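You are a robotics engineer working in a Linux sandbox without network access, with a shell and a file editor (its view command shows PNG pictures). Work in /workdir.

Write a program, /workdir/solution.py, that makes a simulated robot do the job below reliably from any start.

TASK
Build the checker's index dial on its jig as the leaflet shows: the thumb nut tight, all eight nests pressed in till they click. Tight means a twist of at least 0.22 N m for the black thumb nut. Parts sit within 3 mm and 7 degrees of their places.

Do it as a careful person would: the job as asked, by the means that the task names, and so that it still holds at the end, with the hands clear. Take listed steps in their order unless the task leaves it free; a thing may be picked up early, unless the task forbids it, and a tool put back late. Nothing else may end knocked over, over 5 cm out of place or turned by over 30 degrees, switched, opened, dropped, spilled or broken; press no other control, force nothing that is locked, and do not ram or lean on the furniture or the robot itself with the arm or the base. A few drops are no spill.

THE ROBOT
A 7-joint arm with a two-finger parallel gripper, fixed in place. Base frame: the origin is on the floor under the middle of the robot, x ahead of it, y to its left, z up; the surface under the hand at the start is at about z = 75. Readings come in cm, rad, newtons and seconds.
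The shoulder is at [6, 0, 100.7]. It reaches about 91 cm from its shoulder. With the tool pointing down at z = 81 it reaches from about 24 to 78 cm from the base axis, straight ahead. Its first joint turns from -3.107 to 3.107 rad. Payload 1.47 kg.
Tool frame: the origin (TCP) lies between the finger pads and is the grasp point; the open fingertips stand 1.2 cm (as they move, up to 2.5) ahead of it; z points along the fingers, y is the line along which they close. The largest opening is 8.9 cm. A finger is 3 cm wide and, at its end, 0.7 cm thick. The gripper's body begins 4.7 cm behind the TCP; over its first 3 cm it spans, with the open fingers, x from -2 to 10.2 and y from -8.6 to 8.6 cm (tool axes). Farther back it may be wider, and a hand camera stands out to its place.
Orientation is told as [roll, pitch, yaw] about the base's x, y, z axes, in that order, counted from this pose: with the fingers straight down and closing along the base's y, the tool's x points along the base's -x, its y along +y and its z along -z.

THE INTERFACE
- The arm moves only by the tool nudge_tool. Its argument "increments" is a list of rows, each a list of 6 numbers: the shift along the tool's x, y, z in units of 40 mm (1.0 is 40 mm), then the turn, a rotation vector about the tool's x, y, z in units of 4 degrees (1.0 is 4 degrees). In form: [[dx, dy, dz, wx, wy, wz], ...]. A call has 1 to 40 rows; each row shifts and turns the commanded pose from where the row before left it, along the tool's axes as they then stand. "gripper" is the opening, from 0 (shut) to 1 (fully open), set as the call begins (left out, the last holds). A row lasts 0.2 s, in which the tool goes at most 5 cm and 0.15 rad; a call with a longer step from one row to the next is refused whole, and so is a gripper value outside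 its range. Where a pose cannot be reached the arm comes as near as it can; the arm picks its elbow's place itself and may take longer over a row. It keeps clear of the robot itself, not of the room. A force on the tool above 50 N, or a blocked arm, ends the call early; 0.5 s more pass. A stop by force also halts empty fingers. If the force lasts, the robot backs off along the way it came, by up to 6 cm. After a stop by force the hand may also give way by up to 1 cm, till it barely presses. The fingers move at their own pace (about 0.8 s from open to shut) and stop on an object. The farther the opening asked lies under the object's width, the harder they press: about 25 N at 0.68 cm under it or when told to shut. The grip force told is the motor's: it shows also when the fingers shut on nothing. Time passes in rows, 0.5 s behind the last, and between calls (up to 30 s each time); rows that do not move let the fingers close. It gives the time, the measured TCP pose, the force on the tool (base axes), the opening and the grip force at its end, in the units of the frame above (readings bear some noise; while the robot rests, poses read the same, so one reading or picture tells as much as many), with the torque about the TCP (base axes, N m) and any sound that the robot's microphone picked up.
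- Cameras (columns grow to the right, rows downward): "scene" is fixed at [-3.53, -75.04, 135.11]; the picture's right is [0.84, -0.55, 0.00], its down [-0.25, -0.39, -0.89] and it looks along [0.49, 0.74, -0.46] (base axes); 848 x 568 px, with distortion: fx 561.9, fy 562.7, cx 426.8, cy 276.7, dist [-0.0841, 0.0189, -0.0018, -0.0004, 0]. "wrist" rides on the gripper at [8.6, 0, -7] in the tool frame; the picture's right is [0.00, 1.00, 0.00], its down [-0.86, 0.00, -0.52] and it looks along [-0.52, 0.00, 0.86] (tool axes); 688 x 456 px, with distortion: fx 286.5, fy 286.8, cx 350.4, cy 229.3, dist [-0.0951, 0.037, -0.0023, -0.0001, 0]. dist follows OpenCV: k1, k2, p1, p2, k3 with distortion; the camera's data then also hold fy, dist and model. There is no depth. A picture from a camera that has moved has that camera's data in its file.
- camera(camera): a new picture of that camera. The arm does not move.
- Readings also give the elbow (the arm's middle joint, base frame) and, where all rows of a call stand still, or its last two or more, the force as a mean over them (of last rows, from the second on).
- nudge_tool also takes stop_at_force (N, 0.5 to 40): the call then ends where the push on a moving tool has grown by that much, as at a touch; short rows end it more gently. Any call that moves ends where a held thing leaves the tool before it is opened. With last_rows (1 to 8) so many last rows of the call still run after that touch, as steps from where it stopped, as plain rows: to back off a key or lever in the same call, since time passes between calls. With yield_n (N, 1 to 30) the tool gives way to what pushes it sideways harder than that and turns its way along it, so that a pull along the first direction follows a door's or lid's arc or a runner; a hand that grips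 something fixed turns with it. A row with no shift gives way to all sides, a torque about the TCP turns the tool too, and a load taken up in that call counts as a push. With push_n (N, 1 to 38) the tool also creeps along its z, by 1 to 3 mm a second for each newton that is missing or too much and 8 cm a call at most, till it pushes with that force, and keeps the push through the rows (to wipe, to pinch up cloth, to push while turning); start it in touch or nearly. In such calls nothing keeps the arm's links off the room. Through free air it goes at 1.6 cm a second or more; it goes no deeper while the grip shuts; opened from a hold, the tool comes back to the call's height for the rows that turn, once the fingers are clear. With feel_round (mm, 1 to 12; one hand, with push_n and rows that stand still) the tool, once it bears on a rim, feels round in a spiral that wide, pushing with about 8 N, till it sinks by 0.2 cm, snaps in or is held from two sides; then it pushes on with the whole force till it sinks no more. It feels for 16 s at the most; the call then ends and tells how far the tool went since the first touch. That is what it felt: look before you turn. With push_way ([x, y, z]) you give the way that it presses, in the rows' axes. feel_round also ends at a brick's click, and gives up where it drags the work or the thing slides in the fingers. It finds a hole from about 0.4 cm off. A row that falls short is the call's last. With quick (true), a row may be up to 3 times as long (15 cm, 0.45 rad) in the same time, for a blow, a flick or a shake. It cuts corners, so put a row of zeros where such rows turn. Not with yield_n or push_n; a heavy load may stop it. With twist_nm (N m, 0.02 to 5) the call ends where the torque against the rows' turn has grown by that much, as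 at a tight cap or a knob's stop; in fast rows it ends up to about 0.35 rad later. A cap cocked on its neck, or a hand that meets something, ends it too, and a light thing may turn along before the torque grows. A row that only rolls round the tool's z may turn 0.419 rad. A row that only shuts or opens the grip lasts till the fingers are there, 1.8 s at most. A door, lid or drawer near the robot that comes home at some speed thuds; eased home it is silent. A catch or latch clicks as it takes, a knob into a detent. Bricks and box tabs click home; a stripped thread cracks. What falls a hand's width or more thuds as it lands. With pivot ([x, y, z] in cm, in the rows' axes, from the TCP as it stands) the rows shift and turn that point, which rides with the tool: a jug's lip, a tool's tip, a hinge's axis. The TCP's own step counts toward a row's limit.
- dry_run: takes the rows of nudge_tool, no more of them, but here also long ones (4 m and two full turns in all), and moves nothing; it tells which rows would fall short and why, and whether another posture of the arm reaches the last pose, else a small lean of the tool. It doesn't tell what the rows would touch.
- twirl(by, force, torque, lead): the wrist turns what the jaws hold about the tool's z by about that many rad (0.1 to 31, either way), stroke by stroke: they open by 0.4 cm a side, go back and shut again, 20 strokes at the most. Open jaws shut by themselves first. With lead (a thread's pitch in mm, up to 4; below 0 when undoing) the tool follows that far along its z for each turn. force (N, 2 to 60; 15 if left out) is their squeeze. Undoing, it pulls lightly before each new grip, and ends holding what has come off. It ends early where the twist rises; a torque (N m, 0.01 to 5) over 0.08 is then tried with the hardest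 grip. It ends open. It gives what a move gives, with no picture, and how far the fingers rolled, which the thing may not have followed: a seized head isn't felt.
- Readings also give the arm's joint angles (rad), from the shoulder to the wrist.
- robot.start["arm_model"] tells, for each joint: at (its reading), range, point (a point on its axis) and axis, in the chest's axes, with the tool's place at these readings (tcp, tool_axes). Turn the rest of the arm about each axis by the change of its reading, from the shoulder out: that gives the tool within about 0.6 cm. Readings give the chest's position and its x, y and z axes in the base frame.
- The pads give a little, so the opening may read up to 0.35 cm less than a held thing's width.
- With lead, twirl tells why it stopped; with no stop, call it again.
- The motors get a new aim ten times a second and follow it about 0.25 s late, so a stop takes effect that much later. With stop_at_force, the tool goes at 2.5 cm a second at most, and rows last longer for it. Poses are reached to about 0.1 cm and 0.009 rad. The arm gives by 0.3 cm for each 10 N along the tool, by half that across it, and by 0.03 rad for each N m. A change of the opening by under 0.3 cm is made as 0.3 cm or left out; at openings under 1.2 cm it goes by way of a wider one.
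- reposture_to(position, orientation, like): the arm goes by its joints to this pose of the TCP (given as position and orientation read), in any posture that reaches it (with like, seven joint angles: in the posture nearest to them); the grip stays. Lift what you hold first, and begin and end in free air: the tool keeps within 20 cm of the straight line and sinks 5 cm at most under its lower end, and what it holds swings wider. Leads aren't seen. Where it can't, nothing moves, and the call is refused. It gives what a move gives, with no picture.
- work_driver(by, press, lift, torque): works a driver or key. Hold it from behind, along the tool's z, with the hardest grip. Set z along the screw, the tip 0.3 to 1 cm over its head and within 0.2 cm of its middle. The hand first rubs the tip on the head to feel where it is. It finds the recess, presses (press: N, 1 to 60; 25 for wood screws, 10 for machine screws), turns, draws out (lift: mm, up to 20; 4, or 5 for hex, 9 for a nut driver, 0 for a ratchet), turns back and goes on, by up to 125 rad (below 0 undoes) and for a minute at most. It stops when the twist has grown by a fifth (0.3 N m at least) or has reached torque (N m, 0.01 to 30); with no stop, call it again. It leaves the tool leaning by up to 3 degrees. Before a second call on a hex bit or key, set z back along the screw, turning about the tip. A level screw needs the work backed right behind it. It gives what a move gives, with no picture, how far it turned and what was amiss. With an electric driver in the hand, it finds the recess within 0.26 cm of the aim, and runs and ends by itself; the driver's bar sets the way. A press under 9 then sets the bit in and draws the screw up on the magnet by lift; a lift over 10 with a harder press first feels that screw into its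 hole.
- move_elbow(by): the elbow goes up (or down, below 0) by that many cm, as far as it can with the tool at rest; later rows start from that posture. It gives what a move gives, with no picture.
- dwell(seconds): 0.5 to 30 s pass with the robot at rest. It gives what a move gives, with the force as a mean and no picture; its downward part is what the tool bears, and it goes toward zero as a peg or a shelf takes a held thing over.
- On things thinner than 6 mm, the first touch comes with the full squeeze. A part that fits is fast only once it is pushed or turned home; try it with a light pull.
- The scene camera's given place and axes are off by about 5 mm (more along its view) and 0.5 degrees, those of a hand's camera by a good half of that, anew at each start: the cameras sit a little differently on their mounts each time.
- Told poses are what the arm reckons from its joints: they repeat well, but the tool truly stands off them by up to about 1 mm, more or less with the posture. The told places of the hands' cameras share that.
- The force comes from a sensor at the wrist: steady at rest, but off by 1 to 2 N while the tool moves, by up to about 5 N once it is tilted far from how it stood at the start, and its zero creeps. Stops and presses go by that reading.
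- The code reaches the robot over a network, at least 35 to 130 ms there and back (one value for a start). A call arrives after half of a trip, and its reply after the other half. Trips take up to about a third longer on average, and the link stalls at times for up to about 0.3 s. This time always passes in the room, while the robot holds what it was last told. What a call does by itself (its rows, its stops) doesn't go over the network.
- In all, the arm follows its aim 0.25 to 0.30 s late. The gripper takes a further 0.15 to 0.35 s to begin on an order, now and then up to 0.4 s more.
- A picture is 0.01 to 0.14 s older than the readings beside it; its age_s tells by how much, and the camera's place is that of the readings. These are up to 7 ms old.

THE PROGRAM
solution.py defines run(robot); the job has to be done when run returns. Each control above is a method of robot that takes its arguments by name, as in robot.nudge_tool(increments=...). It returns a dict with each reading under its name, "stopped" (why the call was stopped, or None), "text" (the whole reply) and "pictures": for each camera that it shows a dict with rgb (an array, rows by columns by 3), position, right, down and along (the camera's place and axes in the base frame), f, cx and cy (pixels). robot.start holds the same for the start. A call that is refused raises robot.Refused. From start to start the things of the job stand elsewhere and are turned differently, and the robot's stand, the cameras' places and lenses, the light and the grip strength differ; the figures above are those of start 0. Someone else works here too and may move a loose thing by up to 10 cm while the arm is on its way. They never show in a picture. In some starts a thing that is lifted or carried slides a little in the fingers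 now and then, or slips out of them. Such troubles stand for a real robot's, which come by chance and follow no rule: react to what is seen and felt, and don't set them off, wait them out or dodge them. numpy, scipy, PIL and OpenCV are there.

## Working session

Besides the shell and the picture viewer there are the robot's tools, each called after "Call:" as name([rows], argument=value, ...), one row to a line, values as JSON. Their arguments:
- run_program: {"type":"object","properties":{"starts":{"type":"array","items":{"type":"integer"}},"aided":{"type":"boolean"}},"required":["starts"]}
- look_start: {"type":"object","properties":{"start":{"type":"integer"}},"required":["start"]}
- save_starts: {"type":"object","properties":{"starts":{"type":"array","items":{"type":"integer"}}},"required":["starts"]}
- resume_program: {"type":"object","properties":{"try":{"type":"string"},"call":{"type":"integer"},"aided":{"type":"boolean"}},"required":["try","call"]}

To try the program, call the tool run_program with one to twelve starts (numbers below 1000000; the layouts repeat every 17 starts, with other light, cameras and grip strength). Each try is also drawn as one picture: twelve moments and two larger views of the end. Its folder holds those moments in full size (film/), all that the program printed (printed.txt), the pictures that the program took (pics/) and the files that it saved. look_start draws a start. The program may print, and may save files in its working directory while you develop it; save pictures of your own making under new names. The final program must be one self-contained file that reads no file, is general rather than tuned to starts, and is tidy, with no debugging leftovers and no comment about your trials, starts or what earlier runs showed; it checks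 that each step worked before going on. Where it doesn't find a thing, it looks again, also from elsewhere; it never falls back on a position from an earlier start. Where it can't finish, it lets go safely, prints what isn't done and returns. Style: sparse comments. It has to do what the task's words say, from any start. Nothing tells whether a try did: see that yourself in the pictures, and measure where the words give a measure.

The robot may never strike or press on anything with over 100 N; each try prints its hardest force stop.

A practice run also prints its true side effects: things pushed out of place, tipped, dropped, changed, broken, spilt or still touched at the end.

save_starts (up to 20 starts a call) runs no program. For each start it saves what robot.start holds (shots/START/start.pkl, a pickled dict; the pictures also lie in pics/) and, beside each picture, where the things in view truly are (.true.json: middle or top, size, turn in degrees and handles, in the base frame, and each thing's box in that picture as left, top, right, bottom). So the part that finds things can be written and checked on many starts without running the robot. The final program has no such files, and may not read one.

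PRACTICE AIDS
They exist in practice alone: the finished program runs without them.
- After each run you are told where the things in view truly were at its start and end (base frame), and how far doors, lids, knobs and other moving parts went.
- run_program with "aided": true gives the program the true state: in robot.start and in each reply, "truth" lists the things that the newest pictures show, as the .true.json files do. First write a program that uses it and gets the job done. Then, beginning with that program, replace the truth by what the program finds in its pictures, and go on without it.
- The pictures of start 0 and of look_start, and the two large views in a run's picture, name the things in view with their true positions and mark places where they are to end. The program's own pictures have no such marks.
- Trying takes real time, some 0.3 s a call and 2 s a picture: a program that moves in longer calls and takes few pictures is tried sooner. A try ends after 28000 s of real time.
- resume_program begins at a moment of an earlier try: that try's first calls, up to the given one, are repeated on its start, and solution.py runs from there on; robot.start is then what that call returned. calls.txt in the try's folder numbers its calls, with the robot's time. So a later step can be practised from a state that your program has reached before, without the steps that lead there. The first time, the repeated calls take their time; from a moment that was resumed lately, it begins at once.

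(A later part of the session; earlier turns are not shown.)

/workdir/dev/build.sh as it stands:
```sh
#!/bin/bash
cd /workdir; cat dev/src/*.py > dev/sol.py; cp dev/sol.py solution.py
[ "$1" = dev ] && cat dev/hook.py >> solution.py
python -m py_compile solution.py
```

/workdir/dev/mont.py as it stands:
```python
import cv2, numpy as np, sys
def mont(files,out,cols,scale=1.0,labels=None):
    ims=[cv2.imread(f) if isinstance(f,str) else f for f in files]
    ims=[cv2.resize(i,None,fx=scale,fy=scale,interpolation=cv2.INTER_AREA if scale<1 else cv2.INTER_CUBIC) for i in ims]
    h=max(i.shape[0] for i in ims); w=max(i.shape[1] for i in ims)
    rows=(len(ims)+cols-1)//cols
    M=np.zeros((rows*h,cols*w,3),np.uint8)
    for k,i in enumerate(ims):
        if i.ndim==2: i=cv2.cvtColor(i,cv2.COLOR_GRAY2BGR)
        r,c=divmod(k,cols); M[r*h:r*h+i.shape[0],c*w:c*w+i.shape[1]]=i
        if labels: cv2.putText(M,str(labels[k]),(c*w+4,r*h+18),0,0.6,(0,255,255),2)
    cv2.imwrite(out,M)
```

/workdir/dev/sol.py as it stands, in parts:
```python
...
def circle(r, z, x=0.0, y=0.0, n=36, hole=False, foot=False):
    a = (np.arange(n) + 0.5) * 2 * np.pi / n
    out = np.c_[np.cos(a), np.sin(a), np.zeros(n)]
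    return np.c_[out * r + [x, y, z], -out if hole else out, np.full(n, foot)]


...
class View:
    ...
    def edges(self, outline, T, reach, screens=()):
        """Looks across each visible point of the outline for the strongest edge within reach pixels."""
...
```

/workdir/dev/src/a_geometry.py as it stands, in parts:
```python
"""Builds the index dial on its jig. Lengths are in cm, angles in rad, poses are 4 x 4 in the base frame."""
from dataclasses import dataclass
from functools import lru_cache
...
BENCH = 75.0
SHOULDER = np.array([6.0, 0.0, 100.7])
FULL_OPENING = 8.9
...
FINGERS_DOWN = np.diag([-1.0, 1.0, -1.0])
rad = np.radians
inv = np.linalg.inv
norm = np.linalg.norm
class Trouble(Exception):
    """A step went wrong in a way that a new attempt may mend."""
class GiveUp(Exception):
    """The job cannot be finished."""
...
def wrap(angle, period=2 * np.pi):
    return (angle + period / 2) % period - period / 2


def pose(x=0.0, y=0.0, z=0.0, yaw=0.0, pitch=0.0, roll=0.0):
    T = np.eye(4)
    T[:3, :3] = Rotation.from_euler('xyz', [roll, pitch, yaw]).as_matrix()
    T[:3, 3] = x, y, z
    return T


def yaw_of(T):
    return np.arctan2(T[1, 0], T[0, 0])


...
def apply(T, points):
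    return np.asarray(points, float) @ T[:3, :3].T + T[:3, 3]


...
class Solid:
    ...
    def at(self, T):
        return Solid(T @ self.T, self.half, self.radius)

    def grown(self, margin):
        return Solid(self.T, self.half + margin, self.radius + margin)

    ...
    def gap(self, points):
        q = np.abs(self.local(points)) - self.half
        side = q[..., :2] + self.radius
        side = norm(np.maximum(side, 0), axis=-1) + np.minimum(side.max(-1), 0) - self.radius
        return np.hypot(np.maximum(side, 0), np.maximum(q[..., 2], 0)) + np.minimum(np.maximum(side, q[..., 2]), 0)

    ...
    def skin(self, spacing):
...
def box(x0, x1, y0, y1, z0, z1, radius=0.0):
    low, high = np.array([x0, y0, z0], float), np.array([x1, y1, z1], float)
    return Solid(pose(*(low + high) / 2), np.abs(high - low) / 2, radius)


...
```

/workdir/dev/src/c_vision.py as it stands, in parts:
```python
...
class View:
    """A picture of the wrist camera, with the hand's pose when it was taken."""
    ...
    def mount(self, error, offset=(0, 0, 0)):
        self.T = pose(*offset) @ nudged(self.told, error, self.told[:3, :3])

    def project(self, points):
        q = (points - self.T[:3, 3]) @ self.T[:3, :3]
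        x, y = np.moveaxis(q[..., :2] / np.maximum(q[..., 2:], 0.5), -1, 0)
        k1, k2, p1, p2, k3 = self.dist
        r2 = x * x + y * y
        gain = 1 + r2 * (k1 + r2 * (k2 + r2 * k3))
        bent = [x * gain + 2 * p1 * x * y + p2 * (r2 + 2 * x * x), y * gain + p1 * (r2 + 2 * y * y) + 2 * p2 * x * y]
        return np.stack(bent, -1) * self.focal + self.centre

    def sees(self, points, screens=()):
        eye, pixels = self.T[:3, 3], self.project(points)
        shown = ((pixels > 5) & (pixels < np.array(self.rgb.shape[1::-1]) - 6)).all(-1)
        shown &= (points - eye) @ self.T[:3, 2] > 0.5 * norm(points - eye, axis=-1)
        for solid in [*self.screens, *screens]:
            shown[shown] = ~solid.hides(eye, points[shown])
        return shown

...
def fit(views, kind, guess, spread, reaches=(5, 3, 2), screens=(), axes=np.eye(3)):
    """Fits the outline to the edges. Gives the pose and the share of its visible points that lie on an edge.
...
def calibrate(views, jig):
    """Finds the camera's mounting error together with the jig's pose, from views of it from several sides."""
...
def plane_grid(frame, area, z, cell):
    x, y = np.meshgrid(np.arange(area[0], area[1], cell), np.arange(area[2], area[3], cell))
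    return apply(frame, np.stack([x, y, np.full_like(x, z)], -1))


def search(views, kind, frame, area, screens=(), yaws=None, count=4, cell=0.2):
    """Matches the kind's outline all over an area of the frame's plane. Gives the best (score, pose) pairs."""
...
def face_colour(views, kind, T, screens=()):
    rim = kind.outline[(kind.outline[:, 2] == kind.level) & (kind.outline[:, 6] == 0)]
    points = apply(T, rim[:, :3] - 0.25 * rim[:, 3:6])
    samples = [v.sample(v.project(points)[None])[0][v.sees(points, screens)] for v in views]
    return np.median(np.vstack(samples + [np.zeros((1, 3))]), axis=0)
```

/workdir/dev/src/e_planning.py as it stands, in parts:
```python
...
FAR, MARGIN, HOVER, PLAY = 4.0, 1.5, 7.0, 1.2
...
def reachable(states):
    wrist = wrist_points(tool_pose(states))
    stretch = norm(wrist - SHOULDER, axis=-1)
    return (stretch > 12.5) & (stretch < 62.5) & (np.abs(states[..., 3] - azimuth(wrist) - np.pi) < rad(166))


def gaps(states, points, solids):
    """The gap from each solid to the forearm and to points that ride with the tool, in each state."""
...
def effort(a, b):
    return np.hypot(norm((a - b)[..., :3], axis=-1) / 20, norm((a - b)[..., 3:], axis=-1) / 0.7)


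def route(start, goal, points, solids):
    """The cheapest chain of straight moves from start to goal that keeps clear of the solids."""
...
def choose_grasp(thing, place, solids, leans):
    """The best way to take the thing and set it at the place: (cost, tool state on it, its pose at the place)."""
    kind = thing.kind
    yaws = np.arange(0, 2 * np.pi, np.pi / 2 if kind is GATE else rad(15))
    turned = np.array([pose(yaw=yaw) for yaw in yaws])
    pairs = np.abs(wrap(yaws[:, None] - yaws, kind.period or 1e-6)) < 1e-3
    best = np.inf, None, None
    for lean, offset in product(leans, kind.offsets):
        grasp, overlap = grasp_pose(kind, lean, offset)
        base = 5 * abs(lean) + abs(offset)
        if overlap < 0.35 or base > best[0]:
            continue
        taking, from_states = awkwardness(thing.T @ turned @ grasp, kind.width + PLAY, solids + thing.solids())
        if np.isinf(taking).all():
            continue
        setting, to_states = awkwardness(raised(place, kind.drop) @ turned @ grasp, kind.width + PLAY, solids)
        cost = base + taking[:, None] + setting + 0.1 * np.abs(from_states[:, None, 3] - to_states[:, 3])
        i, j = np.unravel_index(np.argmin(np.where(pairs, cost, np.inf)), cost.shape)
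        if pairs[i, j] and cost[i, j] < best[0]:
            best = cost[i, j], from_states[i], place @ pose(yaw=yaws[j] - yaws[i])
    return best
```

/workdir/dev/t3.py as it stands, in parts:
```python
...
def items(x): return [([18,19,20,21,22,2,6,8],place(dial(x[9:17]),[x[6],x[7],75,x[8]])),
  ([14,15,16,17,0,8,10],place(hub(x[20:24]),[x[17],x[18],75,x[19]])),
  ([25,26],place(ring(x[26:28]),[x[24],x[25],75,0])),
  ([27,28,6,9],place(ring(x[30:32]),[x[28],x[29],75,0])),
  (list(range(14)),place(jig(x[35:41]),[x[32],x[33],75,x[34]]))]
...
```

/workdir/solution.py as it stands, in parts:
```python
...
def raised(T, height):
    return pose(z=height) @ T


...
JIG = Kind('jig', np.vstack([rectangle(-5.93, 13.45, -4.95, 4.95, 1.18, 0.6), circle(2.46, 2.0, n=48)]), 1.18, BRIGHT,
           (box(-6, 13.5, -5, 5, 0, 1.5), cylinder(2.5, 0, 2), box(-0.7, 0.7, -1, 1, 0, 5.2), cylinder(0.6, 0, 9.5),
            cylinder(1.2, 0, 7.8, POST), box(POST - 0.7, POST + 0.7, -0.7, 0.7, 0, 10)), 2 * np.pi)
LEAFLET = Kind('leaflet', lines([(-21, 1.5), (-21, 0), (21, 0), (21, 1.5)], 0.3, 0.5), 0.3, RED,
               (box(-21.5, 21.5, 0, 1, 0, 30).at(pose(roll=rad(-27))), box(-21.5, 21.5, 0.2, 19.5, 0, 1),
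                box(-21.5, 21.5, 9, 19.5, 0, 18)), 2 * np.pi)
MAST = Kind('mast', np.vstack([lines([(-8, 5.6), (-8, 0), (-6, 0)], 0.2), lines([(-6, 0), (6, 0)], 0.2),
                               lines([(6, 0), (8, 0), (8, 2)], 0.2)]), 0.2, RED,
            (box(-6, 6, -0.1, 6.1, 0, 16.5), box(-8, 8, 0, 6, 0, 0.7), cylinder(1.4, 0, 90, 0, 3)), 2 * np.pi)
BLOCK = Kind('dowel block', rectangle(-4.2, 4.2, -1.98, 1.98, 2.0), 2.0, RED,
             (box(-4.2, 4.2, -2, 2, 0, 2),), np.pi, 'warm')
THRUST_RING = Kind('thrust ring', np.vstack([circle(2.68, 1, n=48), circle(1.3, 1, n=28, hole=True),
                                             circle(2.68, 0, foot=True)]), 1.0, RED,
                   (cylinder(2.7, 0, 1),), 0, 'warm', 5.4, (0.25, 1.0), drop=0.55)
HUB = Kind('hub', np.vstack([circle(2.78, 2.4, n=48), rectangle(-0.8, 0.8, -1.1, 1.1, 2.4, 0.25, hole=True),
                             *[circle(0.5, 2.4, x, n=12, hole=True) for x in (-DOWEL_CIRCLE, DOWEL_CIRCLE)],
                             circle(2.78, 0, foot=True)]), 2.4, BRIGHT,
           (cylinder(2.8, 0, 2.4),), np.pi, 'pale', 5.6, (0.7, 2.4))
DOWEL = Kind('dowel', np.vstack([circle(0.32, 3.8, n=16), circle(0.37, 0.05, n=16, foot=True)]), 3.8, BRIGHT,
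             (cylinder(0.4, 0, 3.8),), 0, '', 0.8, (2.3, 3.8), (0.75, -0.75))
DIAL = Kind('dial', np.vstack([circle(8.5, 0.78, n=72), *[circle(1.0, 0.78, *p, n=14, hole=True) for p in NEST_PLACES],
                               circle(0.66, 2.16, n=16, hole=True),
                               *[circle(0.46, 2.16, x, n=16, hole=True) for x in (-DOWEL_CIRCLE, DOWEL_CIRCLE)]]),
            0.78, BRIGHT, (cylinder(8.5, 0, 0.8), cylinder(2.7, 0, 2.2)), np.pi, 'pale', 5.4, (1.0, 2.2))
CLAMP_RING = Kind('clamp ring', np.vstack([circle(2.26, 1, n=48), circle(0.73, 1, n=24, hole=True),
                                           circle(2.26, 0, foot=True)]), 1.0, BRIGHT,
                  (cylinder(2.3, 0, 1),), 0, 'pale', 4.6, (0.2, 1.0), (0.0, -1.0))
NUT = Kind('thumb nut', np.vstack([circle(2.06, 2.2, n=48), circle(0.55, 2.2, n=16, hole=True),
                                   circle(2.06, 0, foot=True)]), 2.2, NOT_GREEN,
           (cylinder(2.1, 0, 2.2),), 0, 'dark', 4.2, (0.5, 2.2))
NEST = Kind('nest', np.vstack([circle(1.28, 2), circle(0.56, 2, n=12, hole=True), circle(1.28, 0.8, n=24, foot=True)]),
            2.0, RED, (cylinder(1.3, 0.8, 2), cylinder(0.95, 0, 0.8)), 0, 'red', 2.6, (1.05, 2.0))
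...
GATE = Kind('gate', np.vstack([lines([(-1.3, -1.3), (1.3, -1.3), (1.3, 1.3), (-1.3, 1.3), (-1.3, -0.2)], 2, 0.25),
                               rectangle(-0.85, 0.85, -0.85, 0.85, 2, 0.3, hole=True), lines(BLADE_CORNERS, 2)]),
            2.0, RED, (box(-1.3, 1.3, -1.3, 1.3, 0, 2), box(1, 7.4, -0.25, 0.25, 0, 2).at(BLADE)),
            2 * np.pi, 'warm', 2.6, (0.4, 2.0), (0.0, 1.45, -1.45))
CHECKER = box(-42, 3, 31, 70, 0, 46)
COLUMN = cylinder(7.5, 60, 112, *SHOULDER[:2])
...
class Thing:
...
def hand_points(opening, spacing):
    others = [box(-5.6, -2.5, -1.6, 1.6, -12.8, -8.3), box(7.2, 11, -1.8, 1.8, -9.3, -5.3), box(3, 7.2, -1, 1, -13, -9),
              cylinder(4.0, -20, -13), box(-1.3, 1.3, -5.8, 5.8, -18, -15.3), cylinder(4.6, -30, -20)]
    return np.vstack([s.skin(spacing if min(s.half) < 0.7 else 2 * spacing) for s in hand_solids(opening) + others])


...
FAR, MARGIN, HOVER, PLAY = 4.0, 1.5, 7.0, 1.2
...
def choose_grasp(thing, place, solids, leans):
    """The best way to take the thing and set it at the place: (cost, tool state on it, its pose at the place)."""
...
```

```bash
cd /workdir && python - <<'E'
p='/workdir/dev/src/e_planning.py'; s=open(p).read()
s=s.replace("base = 5 * abs(lean) + abs(offset)","base = 14 * abs(lean) + abs(offset)")
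open(p,'w').write(s)
p='/workdir/dev/src/c_vision.py'; s=open(p).read()
s=s.replace('''    def project(self, points):''','''    def moved(self, tool):
        """The view that the camera would have from another pose of the hand."""
        other, change = copy(self), tool @ inv(self.tool)
        other.tool, other.T, other.screens = tool, change @ self.T, [s.at(change) for s in self.screens]
        return other

    def project(self, points):''')
open(p,'w').write(s)
p='/workdir/dev/src/a_geometry.py'; s=open(p).read()
s=s.replace("from dataclasses","from copy import copy\nfrom dataclasses")
open(p,'w').write(s)
E
cat > dev/src/d_arm.py <<'E'
# ---------------------------------------------------------------- the arm

# A state of the hand is [x, y, z, yaw, lean, roll], with the yaw unwrapped as the wrist joint allows.

def tool_pose(states):
    states = np.asarray(states, float)
    T = np.zeros(states.shape[:-1] + (4, 4))
    T[..., :3, :3] = Rotation.from_euler('ZYX', states[..., 3:]).as_matrix() @ FINGERS_DOWN
    T[..., :3, 3], T[..., 3, 3] = states[..., :3], 1
    return T


def azimuth(points):
    return np.arctan2(points[..., 1] - SHOULDER[1], points[..., 0] - SHOULDER[0])


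def state_of(T):
    yaw, lean, roll = Rotation.from_matrix(T[:3, :3] @ FINGERS_DOWN).as_euler('ZYX')
    side = azimuth(T[:3, 3])
    return np.r_[T[:3, 3], side + (yaw - side) % (2 * np.pi), lean, roll]


def above(state, height):
    return state + [0, 0, height, 0, 0, 0]


class Arm:
    """Keeps the measured state of the hand, and its aim, from which the robot counts each step."""

    def __init__(self, robot):
        self.robot = robot
        self.mounting = np.zeros(6), np.zeros(3)
        self.note(robot.start)
        self.aim = self.state.copy()
        self.view = View(robot.start['pictures']['wrist'], self.tool, self.gap)

    def note(self, reply):
        position, (roll, lean, yaw) = np.array(reply['position']), reply['orientation']
        wrist = azimuth(position) + np.pi - reply['joint angles'][6]
        self.state = np.r_[position, wrist + wrap(yaw - wrist), lean, roll]
        self.tool = tool_pose(self.state)
        self.gap = reply['finger_gap']
        self.reply = reply

    def call(self, control, **arguments):
        self.note(getattr(self.robot, control)(**arguments))

    def picture(self):
        self.view = View(self.robot.camera(camera='wrist')['pictures']['wrist'], self.tool, self.gap)
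        self.view.mount(*self.mounting)
        return self.view

    def grip(self, opening):
        self.call('nudge_tool', increments=[[0] * 6], gripper=float(np.clip(opening / FULL_OPENING, 0, 1)))

    def move(self, goal, step=4.5, **options):
        """Goes straight to the goal. False if it was stopped or fell short."""
        way = goal - self.aim
        count = int(max(norm(way[:3]) / step, norm(way[3:]) / 0.14)) + 1
        states = np.linspace(self.aim, goal, count + 1)
        for first in range(0, count, 40):
            leg = states[first:first + 41]
            T = tool_pose(leg)
            steps = inv(T[:-1]) @ T[1:]
            rows = np.c_[steps[:, :3, 3] / 4, Rotation.from_matrix(steps[:, :3, :3]).as_rotvec() / rad(4)]
            self.call('nudge_tool', increments=rows.tolist(), **options)
            short = self.state - leg[-1]
            if self.reply['stopped'] or norm(short[:3]) > 0.8 or norm(short[3:]) > 0.06:
                self.aim = self.state.copy()
                return False
            self.aim = leg[-1] + 0.4 * short
        return True

    def raise_elbow(self):
        side = (self.state[:2] - SHOULDER[:2]) / norm(self.state[:2] - SHOULDER[:2])
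        for _ in range(3):
            if abs((np.array(self.reply['elbow']) - SHOULDER) @ [-side[1], side[0], 0]) < 8:
                break
            self.call('move_elbow', by=30)


E
cat > dev/src/f_job.py <<'E'
# ---------------------------------------------------------------- the job

BENCH_AREA = (-47, 51, -22, 30)
LOOSE = {DIAL: 1, HUB: 1, THRUST_RING: 1, GATE: 1, BLOCK: 1, NEST: 8, CLAMP_RING: 1, NUT: 1}
LEANS = rad([0, -8, 8, -16, 16, 24, 32])


class Job:
    def __init__(self, robot):
        self.arm = Arm(robot)
        self.random = np.random.default_rng(0)
        self.jig = None
        self.fixed, self.loose = [], []
        self.held = None            # a Thing whose pose is counted from the tool

    def solids(self, but=None):
        return [COLUMN, CHECKER.at(self.jig)] + [s for t in self.fixed + self.loose if t is not but for s in t.solids()]

    def screens(self):
        return [s.grown(0.1) for t in self.fixed for s in t.solids() if s.T[2, 3] + s.half[2] > BENCH + 4]

    def riding_points(self):
        load = [s.skin(1.5) for s in self.held.solids()] if self.held else []
        return np.vstack([hand_points(round(self.arm.gap, 1), 1.5), *load])

    def travel(self, goal, margin=0.0):
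        solids = [s if s is COLUMN else s.grown(margin) for s in self.solids()]
        solids.append(box(-100, 100, -100, 100, 0, BENCH + 3))
        for state in route(self.arm.aim, goal, self.riding_points(), solids):
            if not self.arm.move(state, 3.5 if self.held else 4.5):
                raise Trouble('the hand was held up on its way')
            self.arm.raise_elbow()

    def look(self, target, distance, worth, margin=0.0):
        """Takes a picture of the target from the place whose view is worth the most."""
        lens = apply(inv(self.arm.view.tool), self.arm.view.T[:3, 3])
        states = []
        for turn, lean, ahead, aside in product(rad(np.arange(20, 341, 40)), rad([0, -15, 15, 30]), (0.1, 0.45), (0, -0.5, 0.5)):
            state = np.r_[0, 0, 0, azimuth(target) + turn, lean, 0]
            ray = np.array([-ahead, aside, 1])
            state[:3] = target - apply(tool_pose(state), lens + distance * ray / norm(ray))
            states.append(state)
        states = np.array(states)
        states = states[reachable(states) & (states[:, 2] > BENCH + 9)]
        if len(states):
            states = states[gaps(states, self.riding_points(), self.solids()).min(1) > MARGIN + 0.5 + margin]
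        scores = np.array([worth(self.arm.view.moved(tool_pose(s))) for s in states])
        if not np.any(scores > 0):
            return None
        scores = scores / scores.max() - 0.04 * effort(states, self.arm.aim) - 0.2 * np.abs(states[:, 4])
        self.travel(states[np.argmax(scores)], margin)
        return self.arm.picture()

    def find_station(self):
        arm, views = self.arm, [self.arm.view]
        sides = rad([-50, -10, 30, 70])
        if azimuth(arm.state) > sides.mean():
            sides = sides[::-1]
        turn = rad(25 if arm.state[3] - azimuth(arm.state) < np.pi else 335)
        for side in (azimuth(arm.state), *sides):
            arm.move(np.r_[SHOULDER[0] + 30 * np.cos(side), 30 * np.sin(side), BENCH + 35, side + turn, 0, 0])
            arm.raise_elbow()
            if side in sides:
                views.append(arm.picture())
        score, self.jig = search(views, JIG, pose(z=BENCH), (10, 80, -60, 70), cell=0.35, count=1)[0]
        if score < 0.5:
            raise GiveUp('the jig was not found')
        self.find_furniture(views)
        middle, close = apply(self.jig, [3.7, 0, 1.2]), []
        for turn, reach in ((20, 30), (100, 19), (180, 24), (260, 19), (340, 24))[::1 if turn < np.pi else -1]:
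            def worth(view):
                state = state_of(view.tool)
                shown = view.sees(apply(self.jig, JIG.outline[:, :3]), self.screens()).mean()
                return shown * np.exp(-abs(state[3] - azimuth(middle) - rad(turn)))
            close.append(self.look(middle, reach, worth, margin=1.5))
        close = [view for view in close if view]
        arm.mounting, self.jig, share = calibrate(close, self.jig)
        print('calibrated', arm.mounting, self.jig[:2, 3], yaw_of(self.jig), share)
        for view in views:
            view.mount(*arm.mounting)
        self.find_furniture(views + close)
        return views + close

    def find_furniture(self, views):
        leaflet = search(views, LEAFLET, self.jig, (-45, 20, 0, 26), yaws=rad(np.arange(-8, 8.1)), count=1)[0]
        mast = search(views, MAST, self.jig, (12, 45, 5, 28), yaws=[0], count=1)[0]
        print('furniture', leaflet[0], mast[0], (inv(self.jig) @ leaflet[1])[:2, 3], (inv(self.jig) @ mast[1])[:2, 3])
        self.fixed = [Thing(JIG, self.jig), Thing(LEAFLET, leaflet[1]), Thing(MAST, mast[1])]

    def survey(self, views=()):
        """Looks over the whole bench and lists the loose things."""
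        self.arm.grip(FULL_OPENING)
        views, screens = list(views), self.screens()
        unseen = plane_grid(self.jig, (-44, 47, -17, 25), 1.0, 3.0).reshape(-1, 3)
        unseen = unseen[np.min([s.gap(unseen) for t in self.fixed for s in t.solids()], axis=0) > 1.5]
        unseen = unseen[norm(unseen - SHOULDER, axis=1) < 90]

        def shown(view):
            sight = view.T[:3, 3] - unseen
            return view.sees(unseen, screens) & (norm(sight, axis=1) < 48) & (sight[:, 2] > 0.75 * norm(sight, axis=1))
        for view in views:
            unseen = unseen[~shown(view)]
        while len(unseen):
            near = norm(unseen[:, None] - unseen, axis=2) < 16
            best = np.argmax(near.sum(1) * np.exp(-norm(unseen - self.arm.state[:3], axis=1) / 60))
            target = unseen[near[best]].mean(0)
            view = self.look(target, self.random.uniform(33, 38), lambda v: shown(v).sum() - 2)
            print('survey', len(unseen), apply(inv(self.jig), target), view and self.arm.state)
            if view:
                views.append(view)
            unseen = unseen[~(shown(view) if view else near[best])]
        return views
E
cat > dev/hook.py <<'E'


# ---- dev hook
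import pickle as _pk, time as _time, atexit as _ae
np.set_printoptions(precision=3, suppress=True, linewidth=190)
LOG = []
_vinit = View.__init__
def _vi(self, picture, tool, opening):
    _vinit(self, picture, tool, opening); self.n = len(LOG); LOG.append((dict(picture), tool.copy(), opening))
View.__init__ = _vi
def _save(job):
    _pk.dump(dict(views=LOG, mounting=job.arm.mounting, jig=job.jig, fixed=[(t.kind.name, t.T) for t in job.fixed], extra=getattr(job,'extra',None)), open('log.pkl', 'wb'))
E
dev/build.sh dev; cat >> solution.py <<'E'
def run(robot):
    job=Job(robot)
    try:
        t=_time.process_time(); v=job.find_station(); print('cpu',_time.process_time()-t, job.arm.reply['t'])
        job.survey(v); print('cpu',_time.process_time()-t, job.arm.reply['t'],len(LOG))
    finally: _save(job)
E
```

```text
(no output)
```

Call:
run_program(starts=[9], aided=true)

```text
start 9: the program ran to its end; ended at 44 s after 32 calls; force stops 0; side effects: none; picture: runs/009_start9/film.png
truly, at the start (base frame, cm): bronze thrust ring middle [52.9, -3.5, 75.5], turned -93.0 degrees; dial hub middle [29.3, 34.9, 76.2], turned -23.0 degrees; index dial middle [37.8, 17.0, 76.1], turned -79.0 degrees; steel clamp ring middle [45.2, 33.5, 75.5], turned 3.0 degrees; steel dowel middle [52.4, -21.0, 77.4], turned -85.0 degrees; steel dowel middle [52.7, -25.4, 77.4], turned -85.0 degrees; yellow reject gate middle [51.7, -40.3, 76.0], turned 29.0 degrees; red nest middle [33.4, -24.8, 76.3], turned -86.0 degrees; red nest middle [33.8, -30.0, 76.3], turned -86.0 degrees; red nest middle [34.2, -35.2, 76.3], turned -86.0 degrees; red nest middle [34.6, -40.4, 76.3], turned -86.0 degrees; red nest middle [38.8, -24.4, 76.3], turned -86.0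 degrees; red nest middle [39.2, -29.6, 76.3], turned -86.0 degrees; red nest middle [39.6, -34.8, 76.3], turned -86.0 degrees; red nest middle [40.0, -40.0, 76.3], turned -86.0 degrees; black thumb nut middle [52.8, 15.0, 76.1], turned 75.0 degrees
truly, at the end (base frame, cm): bronze thrust ring middle [52.9, -3.5, 75.5], turned -93.0 degrees; dial hub middle [29.3, 34.9, 76.2], turned -23.0 degrees; index dial middle [37.8, 17.0, 76.1], turned -79.0 degrees; steel clamp ring middle [45.2, 33.5, 75.5], turned 3.0 degrees; steel dowel middle [52.4, -21.0, 77.4], turned -85.0 degrees; steel dowel middle [52.7, -25.4, 77.4], turned -85.0 degrees; yellow reject gate middle [51.7, -40.3, 76.0], turned 29.0 degrees; red nest middle [33.4, -24.8, 76.3], turned -86.0 degrees; red nest middle [33.8, -30.0, 76.3], turned -86.0 degrees; red nest middle [34.2, -35.2, 76.3], turned -86.0 degrees; red nest middle [34.6, -40.4, 76.3], turned -86.0 degrees; red nest middle [38.8, -24.4, 76.3], turned -86.0 degrees; red nest middle [39.2, -29.6, 76.3], turned -86.0 degrees; red nest middle [39.6, -34.8, 76.3], turned -86.0 degrees; red nest middle [40.0, -40.0, 76.3], turned -86.0 degrees; black thumb nut middle [52.8, 15.0, 76.1], turned 75.0 degrees
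furniture 0.8805371522903442 0.8164921998977661 [-4.  12.6] [28.2 13.4]
calibrated (array([ 0.066,  0.097,  0.28 ,  0.   , -0.004,  0.001]), array([0.008, 0.031, 0.   ])) [44.827 -1.044] -1.5754350087928233 0.8368794326241135
furniture 0.8738099932670593 0.7962733507156372 [-3.8 13. ] [28.2 13.4]
cpu 2.707227521 31.9
survey 94 [-35.046   7.6     1.   ] [ 49.75   39.73  102.13    5.163  -0.005   0.   ]
survey 21 [39.1 18.1  1. ] [ 53.51  -51.09   97.93    2.524   0.257   0.   ]
survey 3 [23.5 22.   1. ] None
survey 1 [-20.  10.   1.] None
cpu 3.034475779 43.6 12
```

```bash
cd /workdir && python - <<'E'
p='/workdir/dev/src/f_job.py'; s=open(p).read()
s=s.replace('''            unseen = unseen[~(shown(view) if view else near[best])]
        return views
''','''            unseen = unseen[~(shown(view) if view else near[best])]
        self.loose = []
        for kind, count in self.wanted.items():
            self.loose += self.identify(views, kind, count)

    def identify(self, views, kind, count):
        known = [s for t in self.fixed + self.loose for s in t.solids()]
        found = []
        frame = raised(self.jig, 0.3 if kind is NEST else 0)
        for score, T in search(views, kind, frame, BENCH_AREA, [s.grown(0.3) for s in known], count=count + 3):
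            T, share = fit(views, kind, T, (0.5, 0.5, 0, 0, 0, 0.1 * bool(kind.period)), (3, 2), known)
            colour = face_colour(views, kind, T, known)
            print('  ', kind.name, round(score, 2), round(share, 2), T[:2, 3], colour.round())
            if score > 0.35 and share > 0.6 and has_colour(colour, kind.colour):
                found.append((score * share, Thing(kind, T)))
        return [thing for _, thing in sorted(found, key=lambda f: -f[0])[:count]]

    def take(self, thing, state):
        """Picks the thing up, after a close look."""
        arm, kind = self.arm, thing.kind
        grasp = inv(thing.T) @ tool_pose(state)
        arm.grip(kind.width + PLAY)
        self.travel(above(state, HOVER))
        view = arm.picture()
        T, share = fit([view], kind, thing.T, (0.4, 0.4, 0, 0, 0, 0.08 * bool(kind.period)), (8, 5, 3, 2), self.screens())
        print('close', kind.name, share, T[:3, 3], T[:3, 3] - thing.T[:3, 3], np.degrees(yaw_of(inv(thing.T) @ T)))
        if share < 0.5:
            raise Trouble(f'the {kind.name} is not where it was')
        thing.T = T
        state = state_of(T @ grasp)
        arm.move(above(state, HOVER))
        arm.move(above(state, 4.5))
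        if not arm.move(state, 0.3, stop_at_force=6):
            raise Trouble(f'the fingers met something by the {kind.name}')
        print('  at', arm.state - state, arm.reply['ft_force'])
        arm.grip(kind.width - 0.8)
        print('  gap', arm.gap, arm.reply['gripper_force'], arm.reply['ft_force'], arm.state - state)
        T2, share = fit([arm.picture()], kind, T, (0.2, 0.2, 0, 0, 0, 0.05 * bool(kind.period)), (6, 3, 2))
        print('  gripped', share, (inv(arm.tool) @ T)[:3, 3], (inv(arm.tool) @ T2)[:3, 3])
        self.loose.remove(thing)
        self.held = Thing(kind, inv(arm.tool) @ T2)
        arm.move(above(arm.aim, 2.5), 0.6)
        arm.move(above(state, HOVER), 2)

    def check_grip(self):
        arm, kind = self.arm, self.held.kind
        T, share = fit([arm.picture()], kind, arm.tool @ self.held.T, (0.2, 0.1, 0.2, 0.02, 0.06, 0.05 * bool(kind.period)), (8, 5, 3, 2), axes=arm.tool[:3, :3])
        d = inv(arm.tool) @ T
        print('  in hand', share, arm.gap, d[:3, 3] - self.held.T[:3, 3], Rotation.from_matrix(d[:3, :3] @ self.held.T[:3, :3].T).as_rotvec())

    def mount(self, thing, place, entry):
        arm, kind = self.arm, thing.kind
        cost, state, place = choose_grasp(thing, place, self.solids(but=thing), LEANS)
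        self.take(thing, state)
        goal = state_of(place @ inv(self.held.T))
        self.travel(above(goal, BENCH + 13 - place[2, 3]))
        self.check_grip()
        arm.move(above(goal, entry + 0.5), 2)
        done = arm.move(above(goal, kind.drop or -0.3), 0.1, stop_at_force=6)
        print('  down', done, arm.state - goal, arm.reply['ft_force'], arm.reply['wrist_torque'], arm.reply['stopped'])
        print([l for l in arm.reply['text'].split('\\n') if l.split(':')[0] not in arm.reply and not l.startswith(('joint','finger'))][:4])
        self.check_grip()
        return goal

    def let_go(self):
        arm = self.arm
        self.fixed.append(Thing(self.held.kind, arm.tool @ self.held.T))
        arm.grip(self.held.kind.width + PLAY)
        self.held = None
        arm.move(above(arm.aim, 8), 2)
        arm.picture()
''')
s=s.replace("        self.held = None            #","        self.wanted = dict(LOOSE)\n        self.held = None            #")
open(p,'w').write(s)
p='/workdir/dev/src/c_vision.py'; s=open(p).read()
s=s.rstrip()+'''


def has_colour(rgb, colour):
    red, green, blue = rgb
    return {'red': red > 1.3 * green, 'warm': red > 1.25 * blue and red > 0.9 * green, 'pale': red < 1.4 * blue,
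            'dark': red < 1.4 * blue}[colour]


'''
open(p,'w').write(s)
E
cat >> dev/hook.py <<'E'
def tell(job, *names):
    for t in job.arm.robot.camera(camera='scene').get('truth') or []:
        if any(n in t['name'] for n in names): print('   TRUE', t['name'], apply(inv(job.jig), t['centre']), t['foot_top_z'], t['yaw'] - round(np.degrees(yaw_of(job.jig))), t['tilt'])
E
dev/build.sh dev; cat >> solution.py <<'E'
def run(robot):
    job=Job(robot)
    try:
        job.survey(job.find_station())
        one=lambda k:[t for t in job.loose if t.kind is k][0]
        job.mount(one(THRUST_RING),job.jig@pose(0,0,2),7.5); job.let_go(); tell(job,'bronze')
        job.mount(one(HUB),job.jig@pose(0,0,3),6.5); job.let_go(); tell(job,'hub')
        b=one(BLOCK)
        job.loose+=[Thing(DOWEL,b.T@pose(x,0,.5)) for x in (-2.2,2.2)]
        for x in (-1.9,1.9):
            job.mount(one(DOWEL),job.jig@pose(x,0,3.4),2.0); job.let_go(); tell(job,'dowel')
        job.mount(one(DIAL),job.jig@pose(0,0,5.4),4.1); job.let_go(); tell(job,'index')
        job.mount(one(CLAMP_RING),job.jig@pose(0,0,7.6),1.9); job.let_go(); tell(job,'clamp')
        job.mount(one(NUT),job.jig@pose(0,0,8.6),0.9); tell(job,'nut')
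    finally: _save(job)
E
```

```text
(no output)
```

Call:
run_program(starts=[9], aided=true)

```text
start 9: the program crashed; ended at 148 s after 76 calls; force stops 0; side effects: none; picture: runs/010_start9/film.png
truly, at the start (base frame, cm): bronze thrust ring middle [52.9, -3.5, 75.5], turned -93.0 degrees; dial hub middle [29.3, 34.9, 76.2], turned -23.0 degrees; index dial middle [37.8, 17.0, 76.1], turned -79.0 degrees; steel clamp ring middle [45.2, 33.5, 75.5], turned 3.0 degrees; steel dowel middle [52.4, -21.0, 77.4], turned -85.0 degrees; steel dowel middle [52.7, -25.4, 77.4], turned -85.0 degrees; yellow reject gate middle [51.7, -40.3, 76.0], turned 29.0 degrees; red nest middle [33.4, -24.8, 76.3], turned -86.0 degrees; red nest middle [33.8, -30.0, 76.3], turned -86.0 degrees; red nest middle [34.2, -35.2, 76.3], turned -86.0 degrees; red nest middle [34.6, -40.4, 76.3], turned -86.0 degrees; red nest middle [38.8, -24.4, 76.3], turned -86.0 degrees; red nest middle [39.2, -29.6, 76.3], turned -86.0 degrees; red nest middle [39.6, -34.8, 76.3], turned -86.0 degrees; red nest middle [40.0, -40.0, 76.3], turned -86.0 degrees; black thumb nut middle [52.8, 15.0, 76.1], turned 75.0 degrees
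truly, at the end (base frame, cm): bronze thrust ring middle [44.8, -1.1, 77.5], turned -60.0 degrees; dial hub middle [44.8, -1.0, 79.2], turned -90.0 degrees; index dial middle [37.8, 17.0, 76.1], turned -79.0 degrees; steel clamp ring middle [45.2, 33.5, 75.5], turned 3.0 degrees; steel dowel middle [52.4, -21.0, 77.4], turned -85.0 degrees; steel dowel middle [52.7, -25.4, 77.4], turned -85.0 degrees; yellow reject gate middle [51.7, -40.3, 76.0], turned 29.0 degrees; red nest middle [33.4, -24.8, 76.3], turned -86.0 degrees; red nest middle [33.8, -30.0, 76.3], turned -86.0 degrees; red nest middle [34.2, -35.2, 76.3], turned -86.0 degrees; red nest middle [34.6, -40.4, 76.3], turned -86.0 degrees; red nest middle [38.8, -24.4, 76.3], turned -86.0 degrees; red nest middle [39.2, -29.6, 76.3], turned -86.0 degrees; red nest middle [39.6, -34.8, 76.3], turned -86.0 degrees; red nest middle [40.0, -40.0, 76.3], turned -86.0 degrees; black thumb nut middle [52.8, 15.0, 76.1], turned 75.0 degrees
13 -39.98 ] [ 79.  97. 204.]
   thumb nut 0.38 0.3 [45.068 33.939] [120. 123. 116.]
   thumb nut 0.38 0.31 [ 39.684 -34.677] [ 71.  92. 200.]
close thrust ring 0.8227848101265823 [52.866 -3.568 75.   ] [0.001 0.097 0.   ] 6.739382959903121e-17
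  at [-0.036 -0.002 -0.047  0.001  0.002  0.002] [-0.1, 0.2, -0.1]
  gap 5.25 27.3 [-0.1, -0.1, -0.3] [-0.046  0.008 -0.027  0.001  0.002  0.002]
  gripped 0.6933333333333334 [-0.048 -0.024  2.46 ] [-0.037  0.039  2.46 ]
  in hand 0.8666666666666667 5.25 [-0.223 -0.001  0.173] [-0.001 -0.034 -0.   ]
  down True [ 0.026  0.028  0.54  -0.004  0.001 -0.004] [0.1, 0.1, -1.5] [-0.01, 0.01, 0.0] None
[]
  in hand 0.7066666666666667 5.25 [ 0.005 -0.007  0.014] [ 0.012 -0.011  0.   ]
   TRUE bronze thrust ring [0.055 0.064 2.5  ] [77.0, 78.0] 30.0 0
close hub 0.9807692307692307 [29.358 34.812 75.   ] [-0.213  0.081  0.   ] -1.757144009770704
  at [-0.018  0.008 -0.001 -0.002 -0.001  0.   ] [-0.2, 0.2, -0.2]
  gap 5.6 26.7 [0.1, 0.3, -0.2] [-0.018 -0.002 -0.001 -0.002 -0.001  0.   ]
  gripped 0.7735849056603774 [0.003 0.018 2.9  ] [0.004 0.06  2.9  ]
  in hand 0.7735849056603774 5.6 [-0.059 -0.013  0.05 ] [ 0.012 -0.014  0.01 ]
  down False [ 0.035  0.002  1.99   0.003 -0.002  0.002] [-0.5, -0.1, 0.4] [-0.04, 0.01, 0.03] stopped in row 13: the force on the tool changed by as much as was asked; the commanded pose now lies on the row's line, as far along as the tool got
[]
  in hand 0.7169811320754716 5.6 [-0.039 -0.031  0.002] [ 0.007 -0.015  0.031]
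   TRUE dial hub [-0.044 -0.036  4.2  ] [78.0, 80.4] 0.0 0
Traceback (most recent call last):
  File "solution.py", line 817, in run
    job.mount(one(DOWEL),job.jig@pose(x,0,3.4),2.0); job.let_go(); tell(job,'dowel')
    ~~~~~~~~~^^^^^^^^^^^^^^^^^^^^^^^^^^^^^^^^^^^^^^
  File "solution.py", line 774, in mount
    self.take(thing, state)
    ~~~~~~~~~^^^^^^^^^^^^^^
  File "solution.py", line 741, in take
    grasp = inv(thing.T) @ tool_pose(state)
                           ~~~~~~~~~^^^^^^^
  File "solution.py", line 417, in tool_pose
    T[..., :3, :3] = Rotation.from_euler('ZYX', states[..., 3:]).as_matrix() @ FINGERS_DOWN
                                                ~~~~~~^^^^^^^^^
IndexError: too many indices for array: array is 0-dimensional, but 1 were indexed
```

```bash
cd /workdir; cat runs/010_start9/printed.txt | head -120
```

```text
furniture 0.8795454502105713 0.8173032999038696 [-4.  12.6] [28.2 13.4]
calibrated (array([ 0.071,  0.121,  0.277,  0.001, -0.005,  0.004]), array([0.003, 0.025, 0.   ])) [44.836 -1.044] -1.578241461739419 0.8794326241134752
furniture 0.874713122844696 0.7990156412124634 [-3.8 13. ] [28.2 13.4]
survey 94 [-35.046   7.6     1.   ] [ 49.79   39.78  102.05    5.164  -0.005   0.   ]
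survey 21 [39.1 18.1  1. ] [ 53.36  -51.18   97.78    2.52    0.255   0.   ]
survey 3 [23.5 22.   1. ] None
survey 1 [-20.  10.   1.] None
   dial 0.93 0.65 [37.987 16.923] [238. 236. 213.]
   dial 0.29 0.27 [42.026 14.185] [ 95. 114.  97.]
   dial 0.25 0.23 [40.738 20.896] [178. 177. 157.]
   dial 0.23 0.27 [33.175 16.024] [216. 210. 187.]
   hub 0.8 0.67 [29.571 34.732] [142. 144. 139.]
   hub 0.33 0.38 [ 34.067 -42.413] [ 79.  99. 200.]
   hub 0.33 0.37 [ 52.376 -24.88 ] [165. 135.  94.]
   hub 0.32 0.29 [52.653 -3.702] [145. 119.  80.]
   thrust ring 0.93 0.78 [52.865 -3.665] [225. 206. 122.]
   thrust ring 0.52 0.4 [45.109 33.487] [119. 122. 116.]
   thrust ring 0.5 0.32 [ 52.747 -21.757] [190. 154. 108.]
   thrust ring 0.45 0.31 [ 52.743 -25.37 ] [179. 143.  99.]
   gate 0.67 0.7 [ 53.727 -38.047] [215. 209. 105.]
   gate 0.36 0.3 [ 70.751 -39.328] [ 76. 121. 108.]
   gate 0.34 0.5 [ 65.348 -51.151] [ 95. 123. 110.]
   gate 0.34 0.35 [ 51.399 -20.589] [194. 157. 111.]
   dowel block 0.87 0.69 [ 52.339 -23.425] [185. 150. 107.]
   dowel block 0.53 0.55 [ 52.106 -21.07 ] [167. 144. 103.]
   dowel block 0.53 0.28 [47.246 -9.982] [160. 162. 167.]
   dowel block 0.53 0.54 [ 69.89  -47.583] [ 94. 121. 105.]
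   nest 0.92 0.79 [ 38.695 -24.454] [238.  85.  95.]
   nest 0.91 0.77 [ 33.295 -24.846] [231.  84.  87.]
   nest 0.9 0.74 [ 39.053 -29.672] [237.  87.  95.]
   nest 0.9 0.71 [ 33.651 -30.052] [232.  87.  88.]
   nest 0.87 0.78 [ 39.761 -40.122] [233.  90. 102.]
   nest 0.87 0.73 [ 34.356 -40.489] [229.  92.  93.]
   nest 0.87 0.78 [ 39.395 -34.912] [233.  90.  94.]
   nest 0.86 0.7 [ 34.025 -35.26 ] [228.  87.  94.]
   nest 0.53 0.51 [ 60.663 -50.703] [105. 128. 112.]
   nest 0.52 0.4 [ 62.382 -37.159] [ 76. 118. 106.]
   nest 0.48 0.49 [ 53.648 -38.106] [192. 182.  93.]
   clamp ring 0.83 0.77 [45.451 33.217] [125. 128. 122.]
   clamp ring 0.44 0.37 [53.715 15.634] [62. 65. 65.]
   clamp ring 0.42 0.26 [ 60.754 -48.   ] [ 44. 111.  95.]
   clamp ring 0.37 0.21 [49.688 41.581] [38. 80. 69.]
   thumb nut 0.46 0.74 [52.893 14.859] [66. 67. 67.]
   thumb nut 0.42 0.32 [ 39.913 -39.98 ] [ 79.  97. 204.]
   thumb nut 0.38 0.3 [45.068 33.939] [120. 123. 116.]
   thumb nut 0.38 0.31 [ 39.684 -34.677] [ 71.  92. 200.]
close thrust ring 0.8227848101265823 [52.866 -3.568 75.   ] [0.001 0.097 0.   ] 6.739382959903121e-17
  at [-0.036 -0.002 -0.047  0.001  0.002  0.002] [-0.1, 0.2, -0.1]
  gap 5.25 27.3 [-0.1, -0.1, -0.3] [-0.046  0.008 -0.027  0.001  0.002  0.002]
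  gripped 0.6933333333333334 [-0.048 -0.024  2.46 ] [-0.037  0.039  2.46 ]
  in hand 0.8666666666666667 5.25 [-0.223 -0.001  0.173] [-0.001 -0.034 -0.   ]
  down True [ 0.026  0.028  0.54  -0.004  0.001 -0.004] [0.1, 0.1, -1.5] [-0.01, 0.01, 0.0] None
[]
  in hand 0.7066666666666667 5.25 [ 0.005 -0.007  0.014] [ 0.012 -0.011  0.   ]
   TRUE bronze thrust ring [0.055 0.064 2.5  ] [77.0, 78.0] 30.0 0
close hub 0.9807692307692307 [29.358 34.812 75.   ] [-0.213  0.081  0.   ] -1.757144009770704
  at [-0.018  0.008 -0.001 -0.002 -0.001  0.   ] [-0.2, 0.2, -0.2]
  gap 5.6 26.7 [0.1, 0.3, -0.2] [-0.018 -0.002 -0.001 -0.002 -0.001  0.   ]
  gripped 0.7735849056603774 [0.003 0.018 2.9  ] [0.004 0.06  2.9  ]
  in hand 0.7735849056603774 5.6 [-0.059 -0.013  0.05 ] [ 0.012 -0.014  0.01 ]
  down False [ 0.035  0.002  1.99   0.003 -0.002  0.002] [-0.5, -0.1, 0.4] [-0.04, 0.01, 0.03] stopped in row 13: the force on the tool changed by as much as was asked; the commanded pose now lies on the row's line, as far along as the tool got
[]
  in hand 0.7169811320754716 5.6 [-0.039 -0.031  0.002] [ 0.007 -0.015  0.031]
   TRUE dial hub [-0.044 -0.036  4.2  ] [78.0, 80.4] 0.0 0
Traceback (most recent call last):
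  File "solution.py", line 817, in run
    job.mount(one(DOWEL),job.jig@pose(x,0,3.4),2.0); job.let_go(); tell(job,'dowel')
    ~~~~~~~~~^^^^^^^^^^^^^^^^^^^^^^^^^^^^^^^^^^^^^^
  File "solution.py", line 774, in mount
    self.take(thing, state)
    ~~~~~~~~~^^^^^^^^^^^^^^
  File "solution.py", line 741, in take
    grasp = inv(thing.T) @ tool_pose(state)
                           ~~~~~~~~~^^^^^^^
  File "solution.py", line 417, in tool_pose
    T[..., :3, :3] = Rotation.from_euler('ZYX', states[..., 3:]).as_matrix() @ FINGERS_DOWN
                                                ~~~~~~^^^^^^^^^
IndexError: too many indices for array: array is 0-dimensional, but 1 were indexed
```

```bash
cd /workdir; cat > dev/lg.py <<'E'
import sys,glob,pickle,json,time; sys.path.insert(0,'/workdir/dev')
from sol import *
from mont import mont
np.set_printoptions(precision=3,suppress=True,linewidth=190)
def load(run):
    d=pickle.load(open(glob.glob(f'/workdir/runs/{run}*/log.pkl')[0],'rb')); V=[]
    for p,T,g in d['views']:
        v=View(p,T,g); v.mount(*d['mounting']); v.raw=p['rgb']; v.gap=g; V.append(v)
    return d,V
def overlay(v,kind,T,half=None,zoom=4,reach=3,screens=(),size=None,gain=1):
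    P=v.project(apply(T,kind.outline[:,:3])); c=(P.min(0)+P.max(0))/2
    half=half or (P.max(0)-P.min(0)).max()/2+12
    if size: zoom=size/2/half
    M=np.array([[zoom,0,zoom*(half-c[0])],[0,zoom,zoom*(half-c[1])]]); n=int(2*half*zoom)
    im=cv2.warpAffine(np.clip(255*(v.raw[...,::-1]/255.)**(1/gain),0,255).astype(np.uint8),M,(n,n),flags=cv2.INTER_CUBIC)
    shown,at,ac,good=v.edges(kind.outline,T,reach,screens)
    f=lambda p:tuple((16*(M@np.r_[p,1])).round().astype(int))
    for i,a,g in zip(shown,at,good):
        cv2.circle(im,f(P[i]),24,(0,255,0),-1,cv2.LINE_AA,4)
        if g: cv2.circle(im,f(a),20,(0,0,255),-1,cv2.LINE_AA,4)
    return im
E
python - <<'E'
import sys; sys.path.insert(0,'dev')
from lg import *
d,V=load('010_start9'); print(len(V))
mont([v.raw[...,::-1] for v in V[5:23]][:],'dev/m1.png',5,0.5,list(range(5,23)))
E
```

```text
22
```

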